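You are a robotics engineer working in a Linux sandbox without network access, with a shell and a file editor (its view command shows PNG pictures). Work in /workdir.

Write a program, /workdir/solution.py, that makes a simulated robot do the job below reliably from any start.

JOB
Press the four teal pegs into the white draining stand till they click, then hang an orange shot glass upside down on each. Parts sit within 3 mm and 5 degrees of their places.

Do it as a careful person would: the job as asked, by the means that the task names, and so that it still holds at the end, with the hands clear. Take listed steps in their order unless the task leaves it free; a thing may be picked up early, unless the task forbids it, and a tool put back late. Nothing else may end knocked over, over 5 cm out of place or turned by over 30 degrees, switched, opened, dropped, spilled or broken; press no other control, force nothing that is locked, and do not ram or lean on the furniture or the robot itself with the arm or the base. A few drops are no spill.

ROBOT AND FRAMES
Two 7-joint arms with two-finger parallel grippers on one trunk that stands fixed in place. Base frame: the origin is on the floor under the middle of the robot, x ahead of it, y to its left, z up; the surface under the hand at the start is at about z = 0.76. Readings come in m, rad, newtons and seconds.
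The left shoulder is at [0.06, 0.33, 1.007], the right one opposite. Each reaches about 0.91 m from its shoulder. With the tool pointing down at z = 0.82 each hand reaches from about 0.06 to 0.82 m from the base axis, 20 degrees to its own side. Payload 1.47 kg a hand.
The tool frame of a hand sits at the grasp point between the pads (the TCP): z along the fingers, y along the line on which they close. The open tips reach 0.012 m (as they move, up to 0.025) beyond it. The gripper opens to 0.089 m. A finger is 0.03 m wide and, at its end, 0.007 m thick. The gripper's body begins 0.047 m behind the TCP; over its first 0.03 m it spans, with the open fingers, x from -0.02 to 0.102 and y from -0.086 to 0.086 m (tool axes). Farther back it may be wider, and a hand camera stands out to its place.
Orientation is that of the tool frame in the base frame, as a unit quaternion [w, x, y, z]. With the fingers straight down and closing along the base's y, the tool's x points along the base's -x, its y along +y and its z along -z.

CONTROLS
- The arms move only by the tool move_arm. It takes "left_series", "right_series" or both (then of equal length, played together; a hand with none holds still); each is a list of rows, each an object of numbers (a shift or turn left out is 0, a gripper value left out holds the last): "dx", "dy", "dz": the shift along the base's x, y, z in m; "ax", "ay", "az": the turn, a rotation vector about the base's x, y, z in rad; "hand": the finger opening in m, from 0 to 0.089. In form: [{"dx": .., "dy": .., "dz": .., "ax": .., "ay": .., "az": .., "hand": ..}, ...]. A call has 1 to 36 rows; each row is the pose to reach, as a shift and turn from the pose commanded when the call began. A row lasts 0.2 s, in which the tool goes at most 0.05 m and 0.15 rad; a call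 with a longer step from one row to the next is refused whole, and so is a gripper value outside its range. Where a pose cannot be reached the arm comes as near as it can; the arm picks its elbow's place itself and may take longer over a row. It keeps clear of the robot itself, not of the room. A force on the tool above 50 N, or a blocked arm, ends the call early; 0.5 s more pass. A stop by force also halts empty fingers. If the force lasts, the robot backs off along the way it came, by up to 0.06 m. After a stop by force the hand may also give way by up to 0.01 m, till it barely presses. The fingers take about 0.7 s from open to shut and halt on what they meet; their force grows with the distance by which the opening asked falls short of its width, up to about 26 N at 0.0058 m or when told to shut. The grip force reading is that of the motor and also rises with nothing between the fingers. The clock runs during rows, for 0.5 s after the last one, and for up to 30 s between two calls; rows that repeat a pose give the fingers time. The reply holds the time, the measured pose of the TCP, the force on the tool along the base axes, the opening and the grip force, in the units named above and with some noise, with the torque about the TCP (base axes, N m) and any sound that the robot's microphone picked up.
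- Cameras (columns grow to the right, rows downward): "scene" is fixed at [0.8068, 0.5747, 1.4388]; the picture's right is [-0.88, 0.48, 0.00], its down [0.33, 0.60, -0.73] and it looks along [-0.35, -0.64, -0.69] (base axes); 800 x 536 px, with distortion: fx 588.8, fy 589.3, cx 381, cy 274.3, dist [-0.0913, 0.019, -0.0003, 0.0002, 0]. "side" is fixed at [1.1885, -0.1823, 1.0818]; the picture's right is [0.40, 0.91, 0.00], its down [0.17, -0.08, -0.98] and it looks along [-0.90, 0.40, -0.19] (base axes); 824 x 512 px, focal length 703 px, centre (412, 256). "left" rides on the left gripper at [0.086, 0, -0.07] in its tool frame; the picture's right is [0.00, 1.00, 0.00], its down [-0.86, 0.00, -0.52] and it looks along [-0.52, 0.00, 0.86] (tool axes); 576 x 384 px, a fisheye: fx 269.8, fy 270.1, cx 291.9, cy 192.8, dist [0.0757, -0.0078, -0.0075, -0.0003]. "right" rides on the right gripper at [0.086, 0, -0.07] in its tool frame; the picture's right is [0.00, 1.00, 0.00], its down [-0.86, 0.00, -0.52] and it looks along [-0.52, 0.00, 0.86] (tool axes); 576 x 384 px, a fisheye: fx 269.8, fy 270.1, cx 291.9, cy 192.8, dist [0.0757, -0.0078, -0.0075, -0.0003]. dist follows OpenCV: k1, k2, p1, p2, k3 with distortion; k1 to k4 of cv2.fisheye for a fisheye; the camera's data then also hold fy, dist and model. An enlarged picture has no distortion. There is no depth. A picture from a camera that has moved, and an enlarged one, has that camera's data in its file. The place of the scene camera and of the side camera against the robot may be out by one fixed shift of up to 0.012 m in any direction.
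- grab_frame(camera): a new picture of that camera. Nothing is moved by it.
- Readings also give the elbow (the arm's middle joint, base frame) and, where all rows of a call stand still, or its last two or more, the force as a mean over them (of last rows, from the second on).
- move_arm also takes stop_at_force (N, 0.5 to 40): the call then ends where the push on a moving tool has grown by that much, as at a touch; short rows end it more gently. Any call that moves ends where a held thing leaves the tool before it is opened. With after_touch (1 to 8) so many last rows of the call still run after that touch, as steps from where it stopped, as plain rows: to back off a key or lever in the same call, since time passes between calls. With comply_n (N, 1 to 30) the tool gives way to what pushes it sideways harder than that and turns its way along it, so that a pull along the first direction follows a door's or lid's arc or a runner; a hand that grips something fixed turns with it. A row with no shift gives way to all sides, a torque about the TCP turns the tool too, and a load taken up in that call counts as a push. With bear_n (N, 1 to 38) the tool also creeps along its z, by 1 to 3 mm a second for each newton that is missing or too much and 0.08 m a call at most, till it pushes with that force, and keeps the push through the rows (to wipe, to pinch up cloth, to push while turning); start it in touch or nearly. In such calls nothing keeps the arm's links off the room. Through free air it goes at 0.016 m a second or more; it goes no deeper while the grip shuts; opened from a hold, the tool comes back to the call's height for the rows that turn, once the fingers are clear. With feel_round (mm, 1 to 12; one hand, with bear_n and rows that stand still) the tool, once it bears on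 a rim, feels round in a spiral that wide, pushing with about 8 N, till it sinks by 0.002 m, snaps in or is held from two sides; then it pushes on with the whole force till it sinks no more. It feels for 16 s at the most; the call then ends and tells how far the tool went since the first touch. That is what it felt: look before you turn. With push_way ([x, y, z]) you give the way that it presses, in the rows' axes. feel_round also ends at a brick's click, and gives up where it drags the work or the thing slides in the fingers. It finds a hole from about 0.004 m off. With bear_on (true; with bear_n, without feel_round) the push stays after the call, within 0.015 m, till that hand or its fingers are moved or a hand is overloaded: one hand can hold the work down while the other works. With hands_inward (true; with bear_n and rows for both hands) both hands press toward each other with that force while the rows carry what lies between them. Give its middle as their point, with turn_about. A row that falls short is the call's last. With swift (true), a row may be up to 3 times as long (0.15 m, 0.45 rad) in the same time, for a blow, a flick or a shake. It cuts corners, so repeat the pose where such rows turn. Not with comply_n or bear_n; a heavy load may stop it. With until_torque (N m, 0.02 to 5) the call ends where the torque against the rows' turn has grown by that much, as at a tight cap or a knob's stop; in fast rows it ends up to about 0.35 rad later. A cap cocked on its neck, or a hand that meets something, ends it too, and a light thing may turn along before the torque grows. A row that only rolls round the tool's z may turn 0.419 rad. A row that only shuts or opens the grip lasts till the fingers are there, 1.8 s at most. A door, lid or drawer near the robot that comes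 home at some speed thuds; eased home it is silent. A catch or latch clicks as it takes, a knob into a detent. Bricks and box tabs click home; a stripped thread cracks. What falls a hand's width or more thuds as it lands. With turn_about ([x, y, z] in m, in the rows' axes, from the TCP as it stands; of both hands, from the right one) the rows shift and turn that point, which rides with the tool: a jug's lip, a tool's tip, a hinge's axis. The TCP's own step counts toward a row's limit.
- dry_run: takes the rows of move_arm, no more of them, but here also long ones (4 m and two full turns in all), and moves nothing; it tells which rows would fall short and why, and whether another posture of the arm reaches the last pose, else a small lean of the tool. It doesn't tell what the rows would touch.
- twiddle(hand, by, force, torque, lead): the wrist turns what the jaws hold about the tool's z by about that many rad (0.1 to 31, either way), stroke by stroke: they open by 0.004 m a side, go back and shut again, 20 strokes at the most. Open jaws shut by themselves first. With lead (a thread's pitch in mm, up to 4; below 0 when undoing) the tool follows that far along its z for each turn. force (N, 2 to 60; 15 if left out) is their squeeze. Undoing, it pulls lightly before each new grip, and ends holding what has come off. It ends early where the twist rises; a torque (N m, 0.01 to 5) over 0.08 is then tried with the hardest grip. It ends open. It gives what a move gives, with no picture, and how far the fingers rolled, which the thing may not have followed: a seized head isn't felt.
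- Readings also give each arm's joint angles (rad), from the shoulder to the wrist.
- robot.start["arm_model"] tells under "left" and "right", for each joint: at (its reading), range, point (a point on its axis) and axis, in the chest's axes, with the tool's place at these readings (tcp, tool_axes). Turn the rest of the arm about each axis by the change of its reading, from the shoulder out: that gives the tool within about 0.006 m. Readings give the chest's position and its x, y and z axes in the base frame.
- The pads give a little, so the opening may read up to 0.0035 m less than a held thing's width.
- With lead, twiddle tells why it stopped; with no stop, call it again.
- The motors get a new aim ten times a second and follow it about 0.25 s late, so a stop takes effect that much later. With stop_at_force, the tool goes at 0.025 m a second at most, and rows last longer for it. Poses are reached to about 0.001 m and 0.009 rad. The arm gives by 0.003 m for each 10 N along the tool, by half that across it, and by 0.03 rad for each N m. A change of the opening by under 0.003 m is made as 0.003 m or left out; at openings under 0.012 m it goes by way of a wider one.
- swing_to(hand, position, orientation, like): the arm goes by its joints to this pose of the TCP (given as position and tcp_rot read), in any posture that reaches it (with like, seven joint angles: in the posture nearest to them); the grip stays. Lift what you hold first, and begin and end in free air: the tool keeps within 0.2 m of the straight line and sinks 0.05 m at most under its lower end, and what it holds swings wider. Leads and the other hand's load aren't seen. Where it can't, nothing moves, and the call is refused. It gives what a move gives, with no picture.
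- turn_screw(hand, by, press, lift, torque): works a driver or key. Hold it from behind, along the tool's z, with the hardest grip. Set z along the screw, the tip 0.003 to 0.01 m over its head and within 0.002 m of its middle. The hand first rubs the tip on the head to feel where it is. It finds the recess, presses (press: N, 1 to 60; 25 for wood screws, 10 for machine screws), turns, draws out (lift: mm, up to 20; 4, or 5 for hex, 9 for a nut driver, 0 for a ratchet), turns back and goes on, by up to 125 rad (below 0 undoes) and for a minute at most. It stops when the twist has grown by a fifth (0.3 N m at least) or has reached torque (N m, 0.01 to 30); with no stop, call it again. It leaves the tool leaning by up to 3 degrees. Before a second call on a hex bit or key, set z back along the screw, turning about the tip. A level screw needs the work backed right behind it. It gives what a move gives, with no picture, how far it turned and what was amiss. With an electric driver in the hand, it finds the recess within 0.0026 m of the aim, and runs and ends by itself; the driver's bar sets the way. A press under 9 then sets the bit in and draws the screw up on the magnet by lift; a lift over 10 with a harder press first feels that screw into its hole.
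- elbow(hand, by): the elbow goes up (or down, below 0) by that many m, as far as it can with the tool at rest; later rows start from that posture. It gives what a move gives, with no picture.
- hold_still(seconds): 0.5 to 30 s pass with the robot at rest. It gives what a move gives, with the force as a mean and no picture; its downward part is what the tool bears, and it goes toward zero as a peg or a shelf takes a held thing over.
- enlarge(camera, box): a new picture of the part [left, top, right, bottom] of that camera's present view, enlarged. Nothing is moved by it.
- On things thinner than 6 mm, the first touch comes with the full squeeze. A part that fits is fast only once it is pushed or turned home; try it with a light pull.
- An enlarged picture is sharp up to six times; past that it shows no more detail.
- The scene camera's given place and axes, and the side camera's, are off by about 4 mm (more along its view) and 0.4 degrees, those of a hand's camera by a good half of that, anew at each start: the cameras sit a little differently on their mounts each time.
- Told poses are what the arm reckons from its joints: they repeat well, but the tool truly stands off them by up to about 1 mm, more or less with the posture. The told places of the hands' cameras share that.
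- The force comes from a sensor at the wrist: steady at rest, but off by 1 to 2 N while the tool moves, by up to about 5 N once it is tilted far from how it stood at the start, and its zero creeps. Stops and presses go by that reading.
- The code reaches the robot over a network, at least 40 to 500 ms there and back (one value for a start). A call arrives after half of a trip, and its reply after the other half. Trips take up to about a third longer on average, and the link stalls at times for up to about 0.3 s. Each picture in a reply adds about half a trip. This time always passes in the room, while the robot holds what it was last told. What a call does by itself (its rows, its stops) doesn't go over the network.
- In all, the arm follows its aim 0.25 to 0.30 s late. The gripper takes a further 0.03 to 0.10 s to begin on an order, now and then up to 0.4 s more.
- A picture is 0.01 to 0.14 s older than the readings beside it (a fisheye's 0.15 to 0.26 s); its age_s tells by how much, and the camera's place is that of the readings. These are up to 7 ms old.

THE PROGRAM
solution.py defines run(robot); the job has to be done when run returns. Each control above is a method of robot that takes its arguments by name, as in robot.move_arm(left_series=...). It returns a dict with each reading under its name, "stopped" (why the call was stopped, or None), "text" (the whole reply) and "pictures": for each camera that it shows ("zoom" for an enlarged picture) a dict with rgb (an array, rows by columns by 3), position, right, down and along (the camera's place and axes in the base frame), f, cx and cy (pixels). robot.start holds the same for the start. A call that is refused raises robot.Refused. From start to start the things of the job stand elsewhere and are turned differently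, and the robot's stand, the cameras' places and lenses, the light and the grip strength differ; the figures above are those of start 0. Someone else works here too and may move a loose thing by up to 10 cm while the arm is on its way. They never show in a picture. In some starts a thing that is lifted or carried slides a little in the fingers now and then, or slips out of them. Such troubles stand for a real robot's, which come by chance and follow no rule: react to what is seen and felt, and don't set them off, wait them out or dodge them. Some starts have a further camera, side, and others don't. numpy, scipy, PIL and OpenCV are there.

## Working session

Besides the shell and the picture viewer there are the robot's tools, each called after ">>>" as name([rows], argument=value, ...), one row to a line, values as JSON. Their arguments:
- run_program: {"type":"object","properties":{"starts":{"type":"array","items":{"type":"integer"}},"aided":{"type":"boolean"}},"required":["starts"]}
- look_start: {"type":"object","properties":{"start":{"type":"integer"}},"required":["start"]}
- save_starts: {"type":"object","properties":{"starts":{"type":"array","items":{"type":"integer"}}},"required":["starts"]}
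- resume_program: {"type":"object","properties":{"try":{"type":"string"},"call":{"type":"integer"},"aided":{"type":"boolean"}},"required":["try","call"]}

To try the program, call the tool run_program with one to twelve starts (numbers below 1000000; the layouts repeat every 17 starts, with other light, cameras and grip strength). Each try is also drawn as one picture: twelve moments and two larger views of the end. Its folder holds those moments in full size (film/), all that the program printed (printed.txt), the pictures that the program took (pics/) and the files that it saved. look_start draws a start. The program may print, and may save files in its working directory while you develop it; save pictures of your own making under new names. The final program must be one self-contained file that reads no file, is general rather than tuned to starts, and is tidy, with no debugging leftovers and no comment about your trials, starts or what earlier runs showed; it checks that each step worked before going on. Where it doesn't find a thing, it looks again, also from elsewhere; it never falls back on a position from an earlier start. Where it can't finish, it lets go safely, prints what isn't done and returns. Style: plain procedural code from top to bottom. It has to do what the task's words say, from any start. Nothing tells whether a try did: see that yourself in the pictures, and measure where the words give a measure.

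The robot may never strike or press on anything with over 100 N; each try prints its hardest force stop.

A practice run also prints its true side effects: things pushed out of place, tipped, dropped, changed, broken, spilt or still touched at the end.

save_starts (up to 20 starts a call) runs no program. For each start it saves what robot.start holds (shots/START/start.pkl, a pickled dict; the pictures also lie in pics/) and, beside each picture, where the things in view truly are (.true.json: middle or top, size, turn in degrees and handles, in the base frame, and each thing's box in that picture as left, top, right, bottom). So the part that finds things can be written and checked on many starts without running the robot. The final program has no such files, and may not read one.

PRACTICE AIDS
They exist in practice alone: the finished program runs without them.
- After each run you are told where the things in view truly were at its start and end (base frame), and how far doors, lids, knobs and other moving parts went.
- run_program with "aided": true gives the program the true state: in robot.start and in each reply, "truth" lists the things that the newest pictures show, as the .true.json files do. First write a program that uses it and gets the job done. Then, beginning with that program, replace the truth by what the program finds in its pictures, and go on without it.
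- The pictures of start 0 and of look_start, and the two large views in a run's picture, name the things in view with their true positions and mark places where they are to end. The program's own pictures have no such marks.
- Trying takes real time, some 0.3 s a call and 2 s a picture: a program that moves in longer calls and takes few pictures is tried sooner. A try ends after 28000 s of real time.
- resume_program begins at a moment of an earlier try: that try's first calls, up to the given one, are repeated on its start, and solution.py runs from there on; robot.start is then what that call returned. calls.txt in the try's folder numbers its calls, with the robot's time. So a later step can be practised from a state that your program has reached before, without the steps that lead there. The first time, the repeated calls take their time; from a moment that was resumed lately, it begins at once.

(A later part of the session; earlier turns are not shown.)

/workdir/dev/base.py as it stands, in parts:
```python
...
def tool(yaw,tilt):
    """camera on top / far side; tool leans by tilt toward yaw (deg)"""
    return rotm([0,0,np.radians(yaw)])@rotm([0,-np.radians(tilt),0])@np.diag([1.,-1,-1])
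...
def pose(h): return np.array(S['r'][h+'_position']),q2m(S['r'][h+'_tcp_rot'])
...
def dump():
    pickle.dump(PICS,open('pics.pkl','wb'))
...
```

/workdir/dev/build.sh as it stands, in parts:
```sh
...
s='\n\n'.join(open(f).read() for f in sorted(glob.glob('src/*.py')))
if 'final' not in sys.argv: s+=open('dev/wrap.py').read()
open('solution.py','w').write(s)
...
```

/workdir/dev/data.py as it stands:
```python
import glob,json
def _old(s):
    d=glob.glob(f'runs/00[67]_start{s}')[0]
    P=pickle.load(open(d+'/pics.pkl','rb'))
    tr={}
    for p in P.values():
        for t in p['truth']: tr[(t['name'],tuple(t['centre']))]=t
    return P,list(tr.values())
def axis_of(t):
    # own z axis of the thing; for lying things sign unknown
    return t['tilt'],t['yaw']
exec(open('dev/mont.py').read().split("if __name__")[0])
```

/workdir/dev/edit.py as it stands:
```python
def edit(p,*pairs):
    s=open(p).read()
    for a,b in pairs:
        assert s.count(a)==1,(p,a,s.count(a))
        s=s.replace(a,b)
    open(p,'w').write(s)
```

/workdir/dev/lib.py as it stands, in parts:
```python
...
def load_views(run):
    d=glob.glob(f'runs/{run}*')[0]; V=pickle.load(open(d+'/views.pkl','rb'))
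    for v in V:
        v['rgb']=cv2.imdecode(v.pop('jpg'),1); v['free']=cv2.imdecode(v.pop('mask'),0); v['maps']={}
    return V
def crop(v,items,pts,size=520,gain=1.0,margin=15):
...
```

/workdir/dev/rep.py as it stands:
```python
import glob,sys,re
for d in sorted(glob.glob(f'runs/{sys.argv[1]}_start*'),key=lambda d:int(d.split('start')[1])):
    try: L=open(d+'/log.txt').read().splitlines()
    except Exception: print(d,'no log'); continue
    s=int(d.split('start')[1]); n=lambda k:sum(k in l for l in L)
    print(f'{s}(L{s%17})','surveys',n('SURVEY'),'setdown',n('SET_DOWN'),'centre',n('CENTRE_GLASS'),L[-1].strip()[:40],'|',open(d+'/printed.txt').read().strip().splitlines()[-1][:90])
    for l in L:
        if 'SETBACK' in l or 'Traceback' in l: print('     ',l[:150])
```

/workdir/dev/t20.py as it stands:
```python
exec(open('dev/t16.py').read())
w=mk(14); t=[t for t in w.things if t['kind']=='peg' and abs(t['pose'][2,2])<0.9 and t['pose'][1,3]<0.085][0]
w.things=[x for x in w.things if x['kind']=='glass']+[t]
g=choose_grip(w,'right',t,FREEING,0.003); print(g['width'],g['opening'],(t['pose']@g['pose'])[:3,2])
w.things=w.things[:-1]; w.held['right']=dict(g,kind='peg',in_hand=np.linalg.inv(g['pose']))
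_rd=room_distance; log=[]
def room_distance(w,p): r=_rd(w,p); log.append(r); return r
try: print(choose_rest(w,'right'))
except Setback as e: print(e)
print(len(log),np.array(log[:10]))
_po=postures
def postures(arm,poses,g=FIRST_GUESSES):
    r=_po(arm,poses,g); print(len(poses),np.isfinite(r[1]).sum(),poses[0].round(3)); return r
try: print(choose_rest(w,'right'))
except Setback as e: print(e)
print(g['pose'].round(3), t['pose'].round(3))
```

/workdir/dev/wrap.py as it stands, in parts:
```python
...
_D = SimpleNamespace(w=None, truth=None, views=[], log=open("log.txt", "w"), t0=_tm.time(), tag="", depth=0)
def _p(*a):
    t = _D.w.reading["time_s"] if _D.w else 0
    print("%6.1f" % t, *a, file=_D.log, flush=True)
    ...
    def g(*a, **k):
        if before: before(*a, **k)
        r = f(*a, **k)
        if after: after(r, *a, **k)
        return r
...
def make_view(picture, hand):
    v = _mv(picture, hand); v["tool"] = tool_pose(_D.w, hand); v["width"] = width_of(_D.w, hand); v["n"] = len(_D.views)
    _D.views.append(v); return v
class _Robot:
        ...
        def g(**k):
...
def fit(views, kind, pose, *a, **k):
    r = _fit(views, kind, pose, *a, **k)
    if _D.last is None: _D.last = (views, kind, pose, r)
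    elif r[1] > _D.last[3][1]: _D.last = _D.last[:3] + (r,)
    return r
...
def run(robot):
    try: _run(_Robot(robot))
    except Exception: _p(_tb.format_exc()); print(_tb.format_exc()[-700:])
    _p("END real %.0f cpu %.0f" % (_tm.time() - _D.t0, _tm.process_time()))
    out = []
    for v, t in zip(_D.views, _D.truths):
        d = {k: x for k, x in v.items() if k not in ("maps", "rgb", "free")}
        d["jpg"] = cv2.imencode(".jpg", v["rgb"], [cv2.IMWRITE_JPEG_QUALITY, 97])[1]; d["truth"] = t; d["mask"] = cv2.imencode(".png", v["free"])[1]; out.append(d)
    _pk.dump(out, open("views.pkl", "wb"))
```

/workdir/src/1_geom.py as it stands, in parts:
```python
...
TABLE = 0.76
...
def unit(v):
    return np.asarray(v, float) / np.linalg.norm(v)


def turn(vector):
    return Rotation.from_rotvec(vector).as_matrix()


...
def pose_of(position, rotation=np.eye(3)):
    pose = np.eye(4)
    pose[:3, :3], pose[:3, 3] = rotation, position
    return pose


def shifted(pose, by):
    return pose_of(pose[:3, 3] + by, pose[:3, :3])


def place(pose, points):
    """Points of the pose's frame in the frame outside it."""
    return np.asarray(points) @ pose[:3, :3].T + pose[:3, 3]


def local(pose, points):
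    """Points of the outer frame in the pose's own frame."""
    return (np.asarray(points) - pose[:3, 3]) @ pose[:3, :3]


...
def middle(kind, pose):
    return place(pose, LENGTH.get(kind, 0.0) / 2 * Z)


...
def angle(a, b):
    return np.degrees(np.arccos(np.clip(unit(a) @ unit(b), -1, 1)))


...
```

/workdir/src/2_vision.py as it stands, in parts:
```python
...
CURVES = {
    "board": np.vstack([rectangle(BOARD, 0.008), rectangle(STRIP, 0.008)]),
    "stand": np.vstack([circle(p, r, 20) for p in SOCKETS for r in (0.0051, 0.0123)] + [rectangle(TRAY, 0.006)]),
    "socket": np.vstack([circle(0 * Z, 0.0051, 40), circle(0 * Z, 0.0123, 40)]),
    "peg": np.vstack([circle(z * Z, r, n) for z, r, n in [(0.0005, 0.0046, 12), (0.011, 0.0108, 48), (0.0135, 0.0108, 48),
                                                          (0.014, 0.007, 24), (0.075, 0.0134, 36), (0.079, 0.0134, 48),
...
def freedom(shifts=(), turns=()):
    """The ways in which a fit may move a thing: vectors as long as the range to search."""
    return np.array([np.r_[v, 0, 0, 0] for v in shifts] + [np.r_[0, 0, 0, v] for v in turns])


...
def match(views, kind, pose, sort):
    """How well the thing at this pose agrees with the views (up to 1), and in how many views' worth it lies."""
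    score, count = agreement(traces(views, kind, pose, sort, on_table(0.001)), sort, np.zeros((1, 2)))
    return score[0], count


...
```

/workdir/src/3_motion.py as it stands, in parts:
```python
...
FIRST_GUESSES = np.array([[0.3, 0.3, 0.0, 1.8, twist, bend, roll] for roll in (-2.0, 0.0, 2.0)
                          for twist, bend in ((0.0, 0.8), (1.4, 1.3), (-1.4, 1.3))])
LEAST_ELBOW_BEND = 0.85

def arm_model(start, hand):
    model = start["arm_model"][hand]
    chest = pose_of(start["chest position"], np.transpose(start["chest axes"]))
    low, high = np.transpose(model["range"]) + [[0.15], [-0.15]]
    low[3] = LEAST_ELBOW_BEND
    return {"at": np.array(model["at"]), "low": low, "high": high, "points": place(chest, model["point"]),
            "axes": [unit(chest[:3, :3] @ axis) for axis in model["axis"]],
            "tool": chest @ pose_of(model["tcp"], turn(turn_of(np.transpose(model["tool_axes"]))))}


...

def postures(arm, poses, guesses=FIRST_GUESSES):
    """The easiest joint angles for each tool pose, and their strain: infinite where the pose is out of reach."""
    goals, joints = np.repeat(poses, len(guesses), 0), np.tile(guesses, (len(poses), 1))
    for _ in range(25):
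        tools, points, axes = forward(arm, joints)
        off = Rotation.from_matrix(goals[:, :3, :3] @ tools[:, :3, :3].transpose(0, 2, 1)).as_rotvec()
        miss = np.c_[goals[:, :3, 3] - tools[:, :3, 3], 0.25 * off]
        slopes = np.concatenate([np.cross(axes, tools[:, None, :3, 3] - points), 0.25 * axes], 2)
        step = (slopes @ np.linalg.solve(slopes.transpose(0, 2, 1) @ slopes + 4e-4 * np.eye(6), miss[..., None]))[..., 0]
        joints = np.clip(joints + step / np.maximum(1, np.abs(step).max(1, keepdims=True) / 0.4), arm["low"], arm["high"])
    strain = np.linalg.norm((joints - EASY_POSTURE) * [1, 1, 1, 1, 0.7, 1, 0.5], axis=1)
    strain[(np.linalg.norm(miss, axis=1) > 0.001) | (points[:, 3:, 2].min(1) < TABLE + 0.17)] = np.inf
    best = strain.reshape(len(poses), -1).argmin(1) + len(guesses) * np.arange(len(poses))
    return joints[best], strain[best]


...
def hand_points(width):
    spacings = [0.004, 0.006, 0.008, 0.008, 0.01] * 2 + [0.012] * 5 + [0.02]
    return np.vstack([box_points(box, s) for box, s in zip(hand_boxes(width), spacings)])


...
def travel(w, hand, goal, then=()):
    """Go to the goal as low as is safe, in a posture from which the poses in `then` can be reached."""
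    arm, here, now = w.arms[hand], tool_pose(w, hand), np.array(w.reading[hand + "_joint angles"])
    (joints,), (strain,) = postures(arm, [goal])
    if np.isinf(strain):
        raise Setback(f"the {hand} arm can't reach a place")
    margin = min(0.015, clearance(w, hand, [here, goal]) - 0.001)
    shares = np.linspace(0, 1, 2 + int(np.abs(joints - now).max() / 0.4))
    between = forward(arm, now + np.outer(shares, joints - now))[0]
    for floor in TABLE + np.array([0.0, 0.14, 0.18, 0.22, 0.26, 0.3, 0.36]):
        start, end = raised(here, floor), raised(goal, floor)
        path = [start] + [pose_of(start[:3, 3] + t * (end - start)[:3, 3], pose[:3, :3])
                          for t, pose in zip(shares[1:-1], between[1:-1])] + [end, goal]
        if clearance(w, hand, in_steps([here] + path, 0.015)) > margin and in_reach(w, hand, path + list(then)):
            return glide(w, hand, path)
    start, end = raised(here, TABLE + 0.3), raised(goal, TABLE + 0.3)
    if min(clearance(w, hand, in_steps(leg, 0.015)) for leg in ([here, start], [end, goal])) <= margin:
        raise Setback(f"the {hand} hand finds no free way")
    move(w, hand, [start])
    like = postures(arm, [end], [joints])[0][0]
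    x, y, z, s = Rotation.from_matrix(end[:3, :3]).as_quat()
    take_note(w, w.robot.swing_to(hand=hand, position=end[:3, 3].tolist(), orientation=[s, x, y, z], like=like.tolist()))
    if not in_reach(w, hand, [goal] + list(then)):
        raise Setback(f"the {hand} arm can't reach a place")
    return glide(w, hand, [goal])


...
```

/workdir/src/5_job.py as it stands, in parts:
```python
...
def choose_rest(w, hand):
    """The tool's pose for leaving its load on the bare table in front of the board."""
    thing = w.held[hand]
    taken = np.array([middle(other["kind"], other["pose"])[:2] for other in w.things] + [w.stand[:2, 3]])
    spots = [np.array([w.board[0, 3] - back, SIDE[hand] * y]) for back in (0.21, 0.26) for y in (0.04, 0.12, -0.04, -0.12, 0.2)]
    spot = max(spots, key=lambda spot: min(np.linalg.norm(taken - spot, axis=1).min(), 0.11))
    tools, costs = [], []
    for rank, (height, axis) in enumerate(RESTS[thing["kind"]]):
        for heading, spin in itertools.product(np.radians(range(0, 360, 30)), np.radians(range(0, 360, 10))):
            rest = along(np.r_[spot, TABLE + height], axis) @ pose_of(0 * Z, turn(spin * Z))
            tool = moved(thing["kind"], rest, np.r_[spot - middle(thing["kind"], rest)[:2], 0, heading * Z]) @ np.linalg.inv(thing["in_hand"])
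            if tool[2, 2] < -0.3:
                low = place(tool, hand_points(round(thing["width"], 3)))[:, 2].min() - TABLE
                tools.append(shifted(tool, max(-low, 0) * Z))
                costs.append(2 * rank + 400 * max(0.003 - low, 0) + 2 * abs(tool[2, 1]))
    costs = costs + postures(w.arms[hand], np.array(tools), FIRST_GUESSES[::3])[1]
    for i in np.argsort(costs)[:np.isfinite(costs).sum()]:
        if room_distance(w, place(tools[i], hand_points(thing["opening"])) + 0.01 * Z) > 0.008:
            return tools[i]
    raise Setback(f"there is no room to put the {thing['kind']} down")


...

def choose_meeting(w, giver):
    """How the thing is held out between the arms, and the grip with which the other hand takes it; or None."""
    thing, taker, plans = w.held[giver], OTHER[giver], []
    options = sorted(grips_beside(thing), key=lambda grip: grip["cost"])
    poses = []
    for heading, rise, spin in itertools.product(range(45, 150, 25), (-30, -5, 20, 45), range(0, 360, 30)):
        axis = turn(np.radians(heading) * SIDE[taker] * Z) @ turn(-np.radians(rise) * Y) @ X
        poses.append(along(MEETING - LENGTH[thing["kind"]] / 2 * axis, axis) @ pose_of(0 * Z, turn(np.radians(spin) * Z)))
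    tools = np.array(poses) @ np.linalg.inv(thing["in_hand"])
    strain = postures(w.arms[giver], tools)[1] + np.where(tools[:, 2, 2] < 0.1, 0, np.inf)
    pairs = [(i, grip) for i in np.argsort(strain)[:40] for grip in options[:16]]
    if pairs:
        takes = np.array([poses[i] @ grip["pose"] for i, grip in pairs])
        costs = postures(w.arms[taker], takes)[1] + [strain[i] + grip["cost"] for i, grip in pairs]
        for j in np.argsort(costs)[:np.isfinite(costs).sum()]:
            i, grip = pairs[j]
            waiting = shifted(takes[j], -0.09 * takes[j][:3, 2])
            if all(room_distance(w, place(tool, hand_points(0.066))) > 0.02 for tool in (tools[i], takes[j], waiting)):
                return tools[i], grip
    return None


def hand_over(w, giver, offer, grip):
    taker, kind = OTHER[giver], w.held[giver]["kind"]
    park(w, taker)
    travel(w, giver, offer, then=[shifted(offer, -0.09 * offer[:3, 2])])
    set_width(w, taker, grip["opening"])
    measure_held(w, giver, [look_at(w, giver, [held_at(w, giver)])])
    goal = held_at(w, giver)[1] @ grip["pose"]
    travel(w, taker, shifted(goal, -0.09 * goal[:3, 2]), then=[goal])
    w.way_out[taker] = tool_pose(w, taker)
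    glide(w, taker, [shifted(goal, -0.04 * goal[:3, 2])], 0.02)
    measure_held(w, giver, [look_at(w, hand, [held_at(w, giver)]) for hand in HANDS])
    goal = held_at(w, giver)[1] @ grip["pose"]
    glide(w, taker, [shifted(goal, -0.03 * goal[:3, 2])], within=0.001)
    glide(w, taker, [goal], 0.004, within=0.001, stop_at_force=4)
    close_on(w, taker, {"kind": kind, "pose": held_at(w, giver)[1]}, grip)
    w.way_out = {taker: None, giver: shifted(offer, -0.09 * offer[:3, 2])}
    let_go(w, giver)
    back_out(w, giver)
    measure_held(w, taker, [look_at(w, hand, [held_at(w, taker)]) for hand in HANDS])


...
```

```bash
cd /workdir && cat > /tmp/p.py <<'E'
exec(open('dev/edit.py').read())
edit('src/3_motion.py',
('LEAST_ELBOW_BEND = 0.85','LEAST_ELBOW_BEND = 0.78'),
('[[0.15], [-0.15]]','[[0.08], [-0.08]]'),
('''def postures(arm, poses, guesses=FIRST_GUESSES):
    """The easiest joint angles for each tool pose, and their strain: infinite where the pose is out of reach."""
''','''def postures(arm, poses, guesses=FIRST_GUESSES, spare=0.07):
    """The easiest joint angles for each tool pose, and their strain: infinite where the pose is out of reach.

    Plans keep `spare` rad from the joints' ends, and the forearm higher, so that small corrections stay in reach.
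    """
'''),
('''        joints = np.clip(joints + step / np.maximum(1, np.abs(step).max(1, keepdims=True) / 0.4), arm["low"], arm["high"])
''','''        step /= np.maximum(1, np.abs(step).max(1, keepdims=True) / 0.4)
        joints = np.clip(joints + step, arm["low"] + spare, arm["high"] - spare)
'''),
('(points[:, 3:, 2].min(1) < TABLE + 0.17)','(points[:, 3:6, 2].min(1) < TABLE + 0.16 + 0.3 * spare)'),
('''    (joints,), (strain,) = postures(arm, [goal])
''','''    (joints,), (strain,) = postures(arm, [goal])
    if np.isinf(strain):
        (joints,), (strain,) = postures(arm, [goal], spare=0.0)
'''),
('like = postures(arm, [end], [joints])[0][0]','like = postures(arm, [end], [joints], 0.0)[0][0]'))
edit('src/5_job.py',
('''def choose_meeting(w, giver):''','''def drawn_back(tool, by=0.09):
    return shifted(tool, -by * tool[:3, 2])


def strain_in_and_out(arm, tools):
    return np.maximum(postures(arm, tools)[1], postures(arm, [drawn_back(tool) for tool in tools])[1])


def choose_meeting(w, giver):'''),
('strain = postures(w.arms[giver], tools)[1] + np.where','strain = strain_in_and_out(w.arms[giver], tools) + np.where'),
('costs = postures(w.arms[taker], takes)[1] + [','costs = strain_in_and_out(w.arms[taker], takes) + ['),
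('''            waiting = shifted(takes[j], -0.09 * takes[j][:3, 2])
            if all(room_distance(w, place(tool, hand_points(0.066))) > 0.02 for tool in (tools[i], takes[j], waiting)):
''','''            stations = [drawn_back(tool, by) for tool in (tools[i], takes[j]) for by in (0.0, 0.09)]
            if all(room_distance(w, place(tool, hand_points(0.066))) > 0.02 for tool in stations):
'''),
('then=[shifted(offer, -0.09 * offer[:3, 2])])','then=[drawn_back(offer)])'),
('travel(w, taker, shifted(goal, -0.09 * goal[:3, 2]), then=[goal])','travel(w, taker, drawn_back(goal), then=[goal])'),
('[shifted(goal, -0.04 * goal[:3, 2])]','[drawn_back(goal, 0.04)]'),
('[shifted(goal, -0.03 * goal[:3, 2])]','[drawn_back(goal, 0.03)]'),
('giver: shifted(offer, -0.09 * offer[:3, 2])}','giver: drawn_back(offer)}'),
('thing["in_hand"])\n            if tool[2, 2] < -0.3','thing["in_hand"])\n            if tool[2, 2] < -0.3'),
)
edit('dev/wrap.py',
('''    _D.views.append(v); return v''','''    _D.views.append({"jpg": cv2.imencode(".jpg", v["rgb"], [cv2.IMWRITE_JPEG_QUALITY, 97])[1]}); _D.live.append(v)
    if len(_D.live) > 60 or (_D.live[0]["n"] < v["n"] - 3 and not _D.surveying): _flush(3)
    return v
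_D.live = []; _D.surveying = False
def _flush(keep):
    while len(_D.live) > keep:
        v = _D.live.pop(0); d = _D.views[v["n"]]
        d.update({k: x for k, x in v.items() if k not in ("maps", "rgb", "free")}); d["mask"] = cv2.imencode(".png", v["free"])[1]; d["truth"] = _D.truths[v["n"]]
_sv = survey
def survey(w):
    _flush(0); _D.surveying = True; _D.surveys = getattr(_D, "surveys", 0) + 1
    try: return _sv(w)
    finally: _D.surveying = False; _flush(0); _D.last = None'''),
('''    _p("END real %.0f cpu %.0f" % (_tm.time() - _D.t0, _tm.process_time()))
    out = []
    for v, t in zip(_D.views, _D.truths):
        d = {k: x for k, x in v.items() if k not in ("maps", "rgb", "free")}
        d["jpg"] = cv2.imencode(".jpg", v["rgb"], [cv2.IMWRITE_JPEG_QUALITY, 97])[1]; d["truth"] = t; d["mask"] = cv2.imencode(".png", v["free"])[1]; out.append(d)
    _pk.dump(out, open("views.pkl", "wb"))''','''    import resource
    _p("END real %.0f cpu %.0f mem %d" % (_tm.time() - _D.t0, _tm.process_time(), resource.getrusage(resource.RUSAGE_SELF).ru_maxrss >> 10))
    _flush(0); _pk.dump(_D.views, open("views.pkl", "wb"))'''))
E
python3 /tmp/p.py; dev/build.sh; python3 dev/t20.py 2>&1 | head -7;  export OMP_NUM_THREADS=1; (python3 dev/t16.py 0 1 2 3 4 5 6 7 & python3 dev/t16.py 8 10 12 13 14 15 16; wait) | sort -n; sed -i 's/\[:40\],/[:48],/' dev/rep.py
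```

```text
0.027 0.041 [ 0.4613 -0.0049 -0.8872]
[[ 0.      1.     -0.      0.4803]
 [ 0.8853 -0.      0.465  -0.0911]
 [ 0.465  -0.     -0.8853  0.7921]
 [ 0.      0.      0.      1.    ]]
2 [0.0065 0.0136]
180 132 [[-0.885 -0.    -0.465  0.531]
0 l1(w14 c3.7 r1.4 z-0.90)>0 r0>1 l0>3 l0>2 l1>0 l1>1 r1>3 r1>2 2s
1 r0>0 l0>3 r0>1 l0>2 l1>0 r1>3 l1>1 r1>2 2s
2 l1>0 r0>1 l0>3 l0>2 l1>0 r1>3 l1>1 NONE 2s
3 l1>0 l0>3 l0>2 l2(w81 c3.1 r0.2 z-0.87)>1 r1>3 r1>2 l1>0 l1>1 7s
4 l1>0 l0>3 r0>1 l0>2 l1>0 l1>1 r1>3 r1>2 2s
5 l0>3 r0>0 l0>2 l2(w22 c5.8 r0.0 z-1.00)>1 l1>0 l1>1 r1>3 r1>2 8s
6 r0>0 l0>3 r0>1 l0>2 r1>3 r1>2 l1>0 l1>1 1s
7 r0>0 l0>3 r0>1 l0>2 r1>3 l1>0 l1>1 r1>2 1s
8 r0>0 l0>3 r0>1 l0>2 l1>0 l1>1 r1>3 r1>2 1s
10 l1>0 r0>1 l0>3 l0>2 l1>0 r1>3 r1>2 l1>1 2s
12 l1>0 l1>1 l0>3 l0>2 l1>0 l1>1 r1>3 r1>2 2s
13 l1(w14 c3.1 r1.0 z-1.00)>0 l1>1 l0>3 l0>2 l1>0 l1>1 r1>3 r1>2 2s
14 l1>0 r0>1 l0>3 r2(w27 c4.1 r0.7 z-0.89)>2 l1>0 r1>3 l1>1 r1>2 7s
15 r0>0 r0>1 l2(w27 c6.5 r0.0 z-1.00)>2 l2(w27 c3.7 r0.5 z-0.96)>3 r1>3 r1>2 l1>0 l1>1 11s
16 l1>0 l0>3 l0>2 l2(w81 c3.3 r0.7 z-0.87)>1 r1>3 l1>0 r1>2 l1>1 6s
```

```bash
cd /workdir && cat > dev/stat.py <<'E'
import re,glob,collections,sys,numpy as np
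D=collections.defaultdict(list); C=collections.Counter(); snaps=[]; odd=[]
for f in sorted(sum((glob.glob(f'runs/{r}*/log.txt') for r in sys.argv[1:]),[])):
    tag=''; n=0
    for l in open(f):
        m=re.search(r'(again|held) (\w+) v\[(.*?)\] score ([-\d.]+) moved\[(.*?)\] ([\d.]+)deg(?: err\[(.*?)\])?',l)
        if m:
            mv=np.array(m[5].split(),float); e=np.array(m[7].split(),float) if m[7] else np.zeros(3)
            D[m[1],m[2],m[3].count(',')+1].append((float(m[4]),np.linalg.norm(mv),float(m[6]),np.linalg.norm(e[:2])))
            if np.linalg.norm(mv)>4.5 or float(m[6])>5 or np.linalg.norm(e)>4.5 or float(m[4])<0.4: odd.append((f[5:-8],tag,l.strip()[:130]))
        m=re.match(r' *[\d.]+ ([A-Z_]{4,})',l)
        if m: tag=m[1]; C[tag]+=1; n=0
        if 'touch' in l:
            n+=1
            if n>1 or tag in('PICK','HAND_OVER','SURVEY'): odd.append((f[5:-8],tag,'touch %d'%n,l[:14]))
        for k in('blocked','swing_to','dry:','thud','force on','left the'):
            if k in l: C[k]+=1
        if 'heard' in l and 'snap' not in l or 'blocked' in l: odd.append((f[5:-8],tag,l.strip()[:170]))
        if 'snap' in l: snaps.append(max(float(x.split(',')[2]) for x in re.findall(r'\[(-?[\d.]+, -?[\d.]+, -?[\d.]+)\]',l)))
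for k,v in sorted(D.items()):
    v=np.array(v); print(k,len(v),'score',np.percentile(v[:,0],[0,5,50]).round(2),'moved',np.percentile(v[:,1],[50,90,100]).round(1),'deg',np.percentile(v[:,2],[90,100]).round(1),'errxy',np.percentile(v[:,3],[50,90,100]).round(1))
print(dict(C)); print('snaps',np.sort(snaps).round().astype(int))
for o in odd: print(*o)
E
python3 dev/stat.py 012
```

```text
('again', 'glass', 1) 88 score [0.51 0.59 0.75] moved [0.6 1.3 2.2] deg [0.  0.4] errxy [0.9 1.8 2.5]
('again', 'peg', 1) 161 score [0.09 0.58 0.81] moved [0.5 1.4 7.5] deg [0.2 5.2] errxy [ 0.9  2.1 83.1]
('again', 'socket', 1) 39 score [0.65 0.7  0.81] moved [0.5 1.1 1.4] deg [0. 0.] errxy [0.9 1.9 2. ]
('held', 'glass', 1) 90 score [0.47 0.54 0.65] moved [1.1 4.2 6.9] deg [ 2.4 12. ] errxy [1.2 3.3 6.8]
('held', 'glass', 2) 56 score [0.47 0.48 0.56] moved [1.2 2.6 5.9] deg [2.  2.5] errxy [1.4 2.8 5.1]
('held', 'peg', 1) 97 score [0.45 0.51 0.78] moved [0.8 1.9 4.7] deg [1.4 3.1] errxy [0.9 2.  2.6]
('held', 'peg', 2) 24 score [0.44 0.45 0.59] moved [1.1 2.3 3.4] deg [2.5 2.8] errxy [1.2 2.6 3. ]
{'SURVEY': 24, 'STOCK': 21, 'PICK': 77, 'INSERT_PEG': 39, 'PRESS_PEG': 39, 'blocked': 8, 'HAND_OVER': 44, 'HANG_GLASS': 28, 'SET_DOWN': 8, 'SETBACK': 7}
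snaps [ 1  1  2  3  3  3  3  4 16 17 17 18 18 18 19 19 20 21 21 21 21 21 21 22
 23 24 24 24 25 25 25 26 26 26 37 38 38 38 38]
012_start18 PRESS_PEG 293.9    #195 move_arm ['right'] ['heard: snap', 'stopped in row 10 (right hand): the arm was blocked; the commanded pose is now the measured one'] F [0.1, -0.2, -0.4] [0
012_start18 PRESS_PEG 361.6    #240 move_arm ['left'] ['heard: snap', 'stopped in row 10 (left hand): the arm was blocked; the commanded pose is now the measured one'] F [-0.9, 0.0, 1.3] [-0.2
012_start18 HANG_GLASS 425.1    held glass v[58] score 0.55 moved[-4.  -0.6  4.3] 10.4deg err[-5.4 -3.   3.4] tilt170/180
012_start18 HANG_GLASS 613.9    held glass v[78] score 0.65 moved[-4.9 -3.  -0.6] 10.3deg err[-5.6 -3.9 -1.1] tilt170/179
012_start20 INSERT_PEG touch 2  306.5    #186
012_start20 PRESS_PEG 331.0    #206 move_arm ['left'] ['heard: snap', 'stopped in row 10 (left hand): the arm was blocked; the commanded pose is now the measured one'] F [-1.7, 1.1, 4.3] [-0.1
012_start20 HAND_OVER 542.2    held glass v[69, 70] score 0.53 moved[-0.8  5.8  0.7] 1.5deg err[-1.3  4.9  0.3] tilt84/85
012_start20 HANG_GLASS 645.5    held glass v[81] score 0.55 moved[-3.5  4.1  1.2] 12.0deg err[-4.   3.8  0.3] tilt168/179
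012_start20 HANG_GLASS 865.8    held glass v[101] score 0.65 moved[-4.3 -1.9 -0.2] 8.6deg err[-4.9 -2.8 -1.1] tilt171/178
012_start21 PRESS_PEG 359.9    #260 move_arm ['left'] ['heard: snap', 'stopped in row 10 (left hand): the arm was blocked; the commanded pose is now the measured one'] F [-0.2, -0.2, 2.9] [-0.
012_start21 PICK 382.2    held glass v[57] score 0.47 moved[-3.3 -2.4 -0.7] 1.5deg err[-3.5 -3.  -1.3] tilt1/0
012_start21 HAND_OVER 391.4    held glass v[58] score 0.48 moved[-0.1  0.3  0.3] 1.1deg err[-3.3 -3.1 -1.2] tilt85/86
012_start21 HAND_OVER 576.4    held glass v[79, 80] score 0.54 moved[0.3 3.5 0.7] 0.9deg err[-1.4  4.2 -1. ] tilt84/85
012_start23 PRESS_PEG 138.9    #104 move_arm ['right'] ['heard: snap', 'stopped in row 10 (right hand): the arm was blocked; the commanded pose is now the measured one'] F [-0.1, -0.1, 0.0] [-
012_start23 PRESS_PEG 255.2    #193 move_arm ['right'] ['heard: snap', 'stopped in row 10 (right hand): the arm was blocked; the commanded pose is now the measured one'] F [0.2, -0.4, -0.1] [-
012_start23 HANG_GLASS 456.7    held glass v[68] score 0.61 moved[-5.1  1.2  0.5] 10.7deg err[-4.3  1.8  0.9] tilt169/178
012_start26 PICK 632.7    held glass v[80] score 0.52 moved[-2.9  4.  -0.1] 1.2deg err[-4.1  5.4 -1.1] tilt1/1
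012_start26 PICK 727.1    held glass v[90] score 0.66 moved[ 1.4  1.6 -4.2] 3.3deg err[-0.9 -0.2  0.1] tilt3/4
012_start30 PRESS_PEG 306.9    #185 move_arm ['right'] ['heard: snap', 'stopped in row 10 (right hand): the arm was blocked; the commanded pose is now the measured one'] F [0.2, 0.0, 0.1] [0.5
012_start30 HANG_GLASS 701.6    held glass v[88] score 0.65 moved[-6.4  1.7 -2.1] 10.8deg err[-6.3  1.7 -2.1] tilt169/179
012_start32 INSERT_PEG touch 2  194.4    #126
012_start32 PICK 270.2    again peg v[43] score 0.70 moved[ 0.2 -1.8  0. ] 1.0deg err[ 0.7 -2.7  4. ] tilt88/88
012_start32 PICK 272.4    again peg v[44] score 0.63 moved[0.6 0.2 0. ] 0.0deg err[ 1.3 -2.4  4. ] tilt88/88
012_start32 PRESS_PEG 493.0    #311 move_arm ['left'] ['heard: snap', 'stopped in row 10 (left hand): the arm was blocked; the commanded pose is now the measured one'] F [-0.5, 0.4, 3.0] [-0.2
012_start33 SETBACK 113.5    again peg v[31] score 0.09 moved[0.8 7.5 0. ] 5.2deg err[ 61.7 -55.7  -0.1] tilt88/88
012_start33 PICK 474.6    held peg v[87] score 0.64 moved[-1.   0.9 -4.5] 3.1deg err[ 1.7  0.8 -0.6] tilt86/87
```

```bash
cd /workdir && cat > dev/t22.py <<'E'
exec(open('dev/lib.py').read())
ims=[]
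for run,n in (('012_start18',58),('012_start20',81),('012_start30',88)):
    v=load_views(run)[n]; tag,kind,p0,p1,sc=[f for f in v['fits'] if f[0]=='held'][0]
    x,y,z=v['tool'][:3,:3].T; ways=freedom([0.004*x,0.002*y,0.004*z],[0.07*y,0.035*unit(np.cross(y,p0[:3,2]))])
    q,s=max((fit([v],kind,p0,'faint',ways,0.015,sd) for sd in range(3)),key=lambda f:f[1])
    print(run,n,'near %.2f'%s,angle(q[:3,2],Z).round(1),'wide %.2f'%sc,angle(p1[:3,2],Z).round(1))
    pts=place(p0,CURVES['glass'][:,:3]); ims.append(np.vstack([crop(v,[],pts,480,0.8),crop(v,[(kind,q,(0,255,0)),(kind,p1)],pts,480,0.8)]))
cv2.imwrite('view/m.png',np.hstack(ims)[...,::-1])
E
python3 dev/t22.py; grep -A9 "425.1    held" runs/012_start18/log.txt | cut -c1-190
```

```text
012_start18 58 near 0.52 0.6 wide 0.55 10.4
012_start20 81 near 0.52 3.1 wide 0.55 12.1
012_start30 88 near 0.62 0.8 wide 0.65 10.9
 425.1    held glass v[58] score 0.55 moved[-4.  -0.6  4.3] 10.4deg err[-5.4 -3.   3.4] tilt170/180
 425.1    again peg v[58] score 0.87 moved[1.3 0.1 0. ] 0.0deg err[-0.9 -2.3 -0.5] tilt0/0
 435.2       glide within 0.0005 calls 4 miss [0.6 0.5 0.3] [-0.2  0.  -0. ]
 435.2    #283 move_arm ['right'] ["stopped in row 8 (right hand): touch; the commanded pose now lies on the row's line, as far along as the tool got"] F [-0.1, -0.1, -0.6] [-0.1, 1.0, 1.2] 
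 437.7    let go right glass origin [ 0.7653 -0.1865  0.8053] tilt 0.3 F [-0.1, 1.0, 1.2]
 441.0    again glass v[59] score 0.67 moved[-0.8  0.5  0. ] 0.0deg err[-0.6 -1.7  0.5] tilt180/180
 441.0 PICK #286 right glass [ 0.594 -0.185  0.802] z [ 0.   -0.34 -0.94] open 0.066 cost 0.68 rel 0.0 use 1 0.045
 449.3    again glass v[60] score 0.74 moved[1.  1.7 0. ] 0.0deg err[-0.2  0.8  1.3] tilt0/0
 451.3    again glass v[61] score 0.61 moved[ 0.1 -0.1  0. ] 0.0deg err[-0.   0.6  1.3] tilt0/0
 460.1    closed right 0.0457 F [0.4, 0.0, -0.2] [-0.6, 1.3, 0.4]
```

View /workdir/view/m.png

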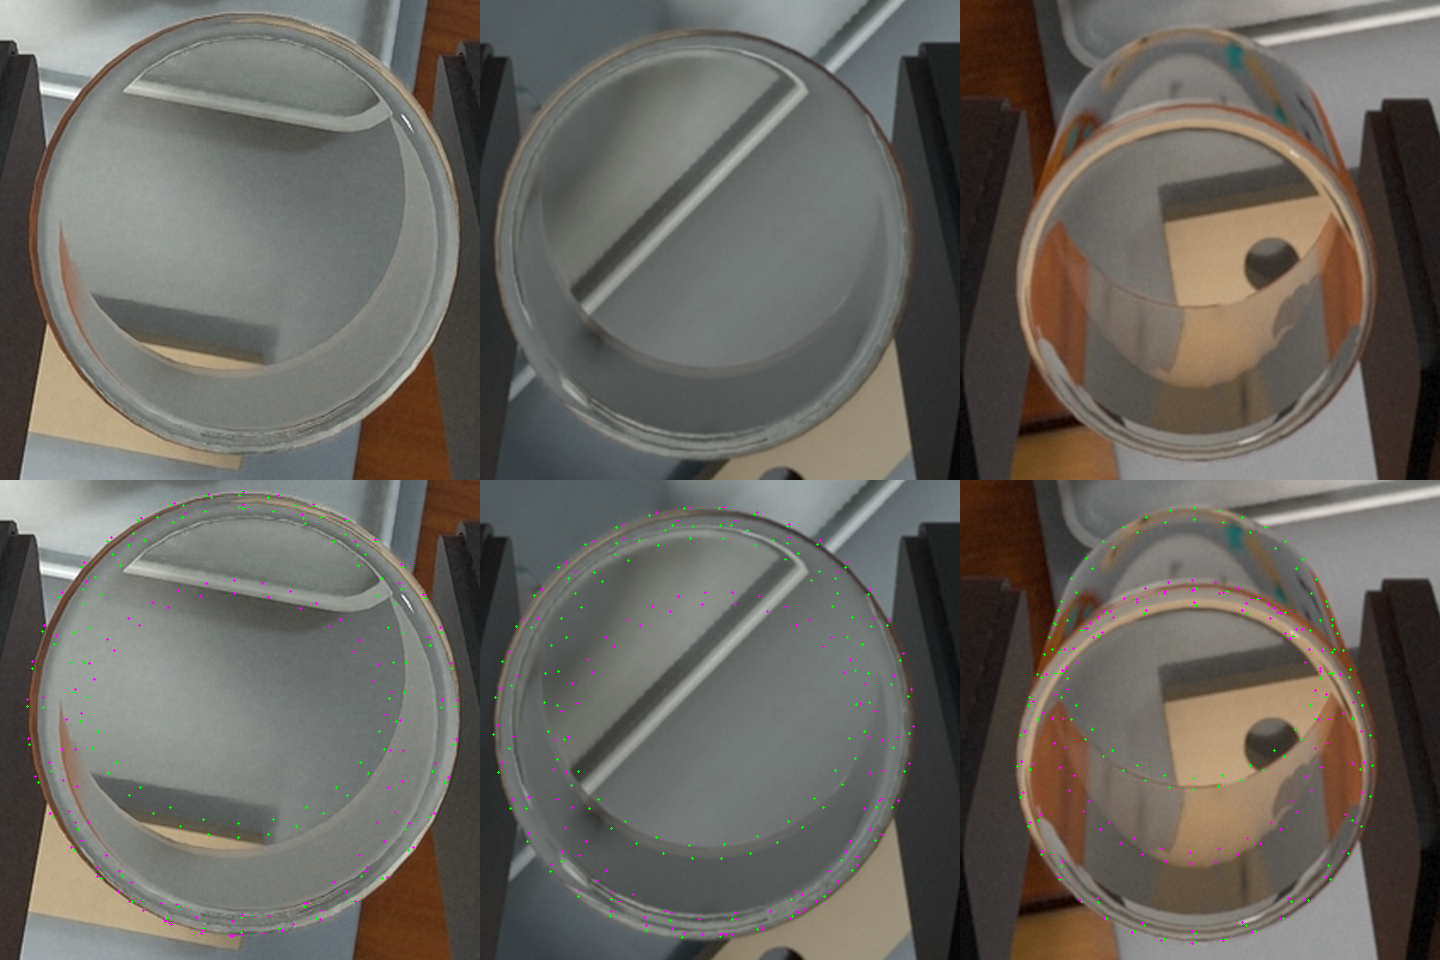

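```bash
cd /workdir && cat > dev/t23.py <<'E'
exec(open('dev/lib.py').read())
import os
if not os.path.exists('dev/heldglass.pkl'):
    C=[]
    for d in sorted(glob.glob('runs/01[02]_start*/views.pkl')):
        V=pickle.load(open(d,'rb'))
        for v in V:
            for f in v.get('fits',[]):
                if f[0]=='held' and f[1]=='glass' and sum(any(np.array_equal(g[3],f[3]) for g in u.get('fits',[])) for u in V)==1:
                    t=min((t for t in v['truth'] if t['name']=='orange shot glass'),key=lambda t:np.linalg.norm(middle('glass',f[2])-t['centre']))
                    C.append((d[5:-10],{k:x for k,x in v.items() if k not in('fits','truth')},f[2],t))
    pickle.dump(C,open('dev/heldglass.pkl','wb'))
C=pickle.load(open('dev/heldglass.pkl','rb'))
_ol=outline; mode=sys.argv[1]
def outline(kind,pose,eye,silhouette=False):
    p,d=_ol(kind,pose,eye,silhouette)
    if kind=='glass' and mode!='0':
        e=local(pose,eye); q=local(pose,p); near_z=0.062 if e[2]>0.032 else 0.0; far=np.abs(q[:,2]-near_z)>0.05
        x=e+(q-e)*((near_z-e[2])/(q[:,2]-e[2]+1e-9))[:,None]; r=np.hypot(x[:,0],x[:,1])
        lo,hi=(0.016,0.0195) if near_z else (0.0202,0.0236)
        hid=far&(r>lo)&(r<hi)
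        if mode=='1': p=p.copy(); p[hid]=eye-pose[:3,0]*1e-4
        else: p,d=p[~hid],d[~hid]
    return p,d
R={'bottom':[],'mouth':[]}
for run,v,p0,t in C:
    v=dict(v); v['rgb']=cv2.imdecode(v['jpg'],1); v['free']=cv2.imdecode(v['mask'],0); v['maps']={}
    tool=v['tool']; x,y,z=tool[:3,:3].T; ways=freedom([0.004*x,0.002*y,0.004*z],[0.07*y,0.035*unit(np.cross(y,p0[:3,2]))]); ih=np.linalg.inv(tool)@p0
    q,s=max((fit([v],'glass',p0,'faint',ways,0.015,sd) for sd in range(3)),key=lambda f:f[1])
    W=[fit([v],'glass',tool@pose_of([a,0,0.012+b],turn(c*Y))@pose_of(-0.012*Z)@ih,'faint',ways,0.015) for a,b,c in itertools.product((-0.008,0,0.008),(-0.008,0,0.008),(-0.3,-0.15,0,0.15,0.3))]
    err=lambda p:np.linalg.norm(middle('glass',p)-t['centre'])*1000
    wrong=max([sc for p,sc in W if err(p)>4.5 or angle(p[:3,2],p0[:3,2])>7]+[0])
    R['bottom' if ih[2,2]<-0.5 else 'mouth'].append((s,s-wrong,err(q),abs(angle(-q[:3,2],Z)-t['tilt'])))
for k,r in R.items():
    r=np.array(r); print(mode,k,len(r),'score',np.percentile(r[:,0],[0,50]).round(2),'margin',np.percentile(r[:,1],[0,5,20,50]).round(2),'err',np.percentile(r[:,2],[50,90,100]).round(1),'tilt',np.percentile(r[:,3],[50,90,100]).round(1))
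E
export OMP_NUM_THREADS=1; python3 dev/t23.py 0; (python3 dev/t23.py 1 & python3 dev/t23.py 2; wait)
```

```text
0 bottom 40 score [0.51 0.61] margin [-0.01 -0.01 -0.    0.03] err [1.3 2.3 3.3] tilt [0.5 0.7 2.1]
0 mouth 80 score [0.45 0.64] margin [-0.01  0.01  0.06  0.13] err [1.3 2.7 4.7] tilt [0.4 0.9 2.8]
2 bottom 40 score [0.48 0.63] margin [0.   0.01 0.02 0.04] err [1.3 2.3 3.3] tilt [0.5 1.1 2. ]
2 mouth 80 score [0.45 0.67] margin [-0.01  0.01  0.07  0.17] err [1.3 2.7 4.7] tilt [0.4 0.9 2.8]
1 bottom 40 score [0.4  0.56] margin [-0.03  0.    0.03  0.06] err [1.5 2.5 3.4] tilt [0.5 1.4 1.8]
1 mouth 80 score [0.45 0.64] margin [-0.01  0.01  0.06  0.18] err [1.4 2.7 4.7] tilt [0.3 0.9 2.8]
```

```bash
cd /workdir; python3 - <<'E'
import re,glob,numpy as np
G=[];P=[]
for f in sorted(glob.glob('runs/012*/log.txt')):
    tag=''
    for l in open(f):
        m=re.match(r' *[\d.]+ ([A-Z_]{4,})',l)
        if m: tag=m[1]
        m=re.search(r'let go \w+ (\w+) origin \[(.*?)\] tilt ([\d.]+)',l)
        if m:
            z=float(m[2].split()[2])
            if tag=='HANG_GLASS': G.append(z)
            if tag=='INSERT_PEG': P.append(z)
            if tag=='SET_DOWN': print(f[5:16],l.strip()[:100])
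print('glass',((np.sort(G)-0.8035)*1000).round(1)); print('peg',((np.sort(P)-0.778)*1000).round(1))
E
grep -B12 -m1 "SET_DOWN" runs/012_start32/log.txt | grep -E "PICK|held" | cut -c1-170; grep -B3 -A3 "306.5    #186" runs/012_start20/log.txt | cut -c1-60,150-230;  grep -B4 -A1 "194.4    #126" runs/012_start32/log.txt | cut -c1-130
```

```text
012_start20 369.0    let go left peg origin [0.4507 0.0751 0.769 ] tilt 87.7 F [0.4, -0.1, 0.0]
012_start26 316.3    let go left peg origin [0.4091 0.0045 0.7714] tilt 87.5 F [0.5, 0.6, -0.1]
012_start32 256.0    let go left peg origin [0.5155 0.0199 0.7744] tilt 87.7 F [0.3, -0.1, -0.2]
012_start32 392.4    let go left peg origin [0.5154 0.0196 0.7689] tilt 88.0 F [0.9, 0.0, 0.5]
012_start33 353.7    let go left peg origin [0.3958 0.0604 0.77  ] tilt 87.7 F [0.0, 0.2, 0.1]
012_start33 491.1    let go left peg origin [0.4498 0.0743 0.7707] tilt 87.8 F [-0.1, 0.0, 0.2]
glass [-2.1 -1.5 -1.1 -1.1 -1.1 -0.8 -0.5 -0.4 -0.2 -0.1 -0.1  0.1  0.2  0.3
  0.5  0.9  0.9  0.9  1.1  1.2  1.2  1.2  1.3  1.4  1.7  1.7  1.8  2.4]
peg [0.2 0.3 0.5 0.5 0.6 0.7 0.8 0.8 0.9 0.9 1.  1.  1.1 1.1 1.1 1.2 1.3 1.4
 1.5 1.5 1.6 1.6 1.7 1.7 1.8 1.8 2.  2.  2.2 2.3 2.5 2.6 2.7 2.7 2.8 3.1
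 3.2 3.2 3.4]
 220.9 PICK #146 left peg [0.687 0.129 0.772] z [-0.05  0.06 -1.  ] open 0.041 cost 0.69 rel 0.0 use 2 0.027
 244.5    held peg v[42] score 0.78 moved[-1.2  1.  -1.4] 2.8deg err[-0.4 -1.3 -1.7] tilt88/88
 296.4    again socket v[48] score 0.79 moved[0.4 0.3 0. ] 0
 304.1       glide within 0.0004 calls 4 miss [ 0.1 -0.1 -0.
 304.1    #185 move_arm ['left'] ["stopped in row 8 (left ha F [0.2, -1.4, -0.6] [-0.3, 0.2, 0.4] w 0.0265 0.0
 306.5    #186 move_arm ['left'] ["stopped in row 8 (left ha F [0.1, -0.6, 1.0] [0.0, 0.4, 0.3] w 0.0265 0.0
 309.0    let go left peg origin [ 0.7161 -0.032   0.7786] t
 311.9 PRESS_PEG #188 [2]
 313.8    again peg v[49] score 0.83 moved[-0.1  0.3  0. ] 0
 184.4    held peg v[38] score 0.82 moved[0.4 0.6 0.4] 0.2deg err[-0.4 -1.5  1.4] tilt0/0
 184.4    again socket v[38] score 0.91 moved[0.2 0.2 0. ] 0.0deg err[-0.2 -1.   0. ] yaw-90.0
 192.3       glide within 0.0004 calls 4 miss [-0.4 -0.1  0.1] [0.1 0.5 0.2]
 192.3    #125 move_arm ['right'] ["stopped in row 7 (right hand): touch; the commanded pose now lies on the row's line, as far al
 194.4    #126 move_arm ['right'] ["stopped in row 9 (right hand): touch; the commanded pose now lies on the row's line, as far al
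 197.0    let go right peg origin [ 0.7655 -0.1084  0.7814] tilt 0.3 F [-0.1, 0.3, 1.0]
```

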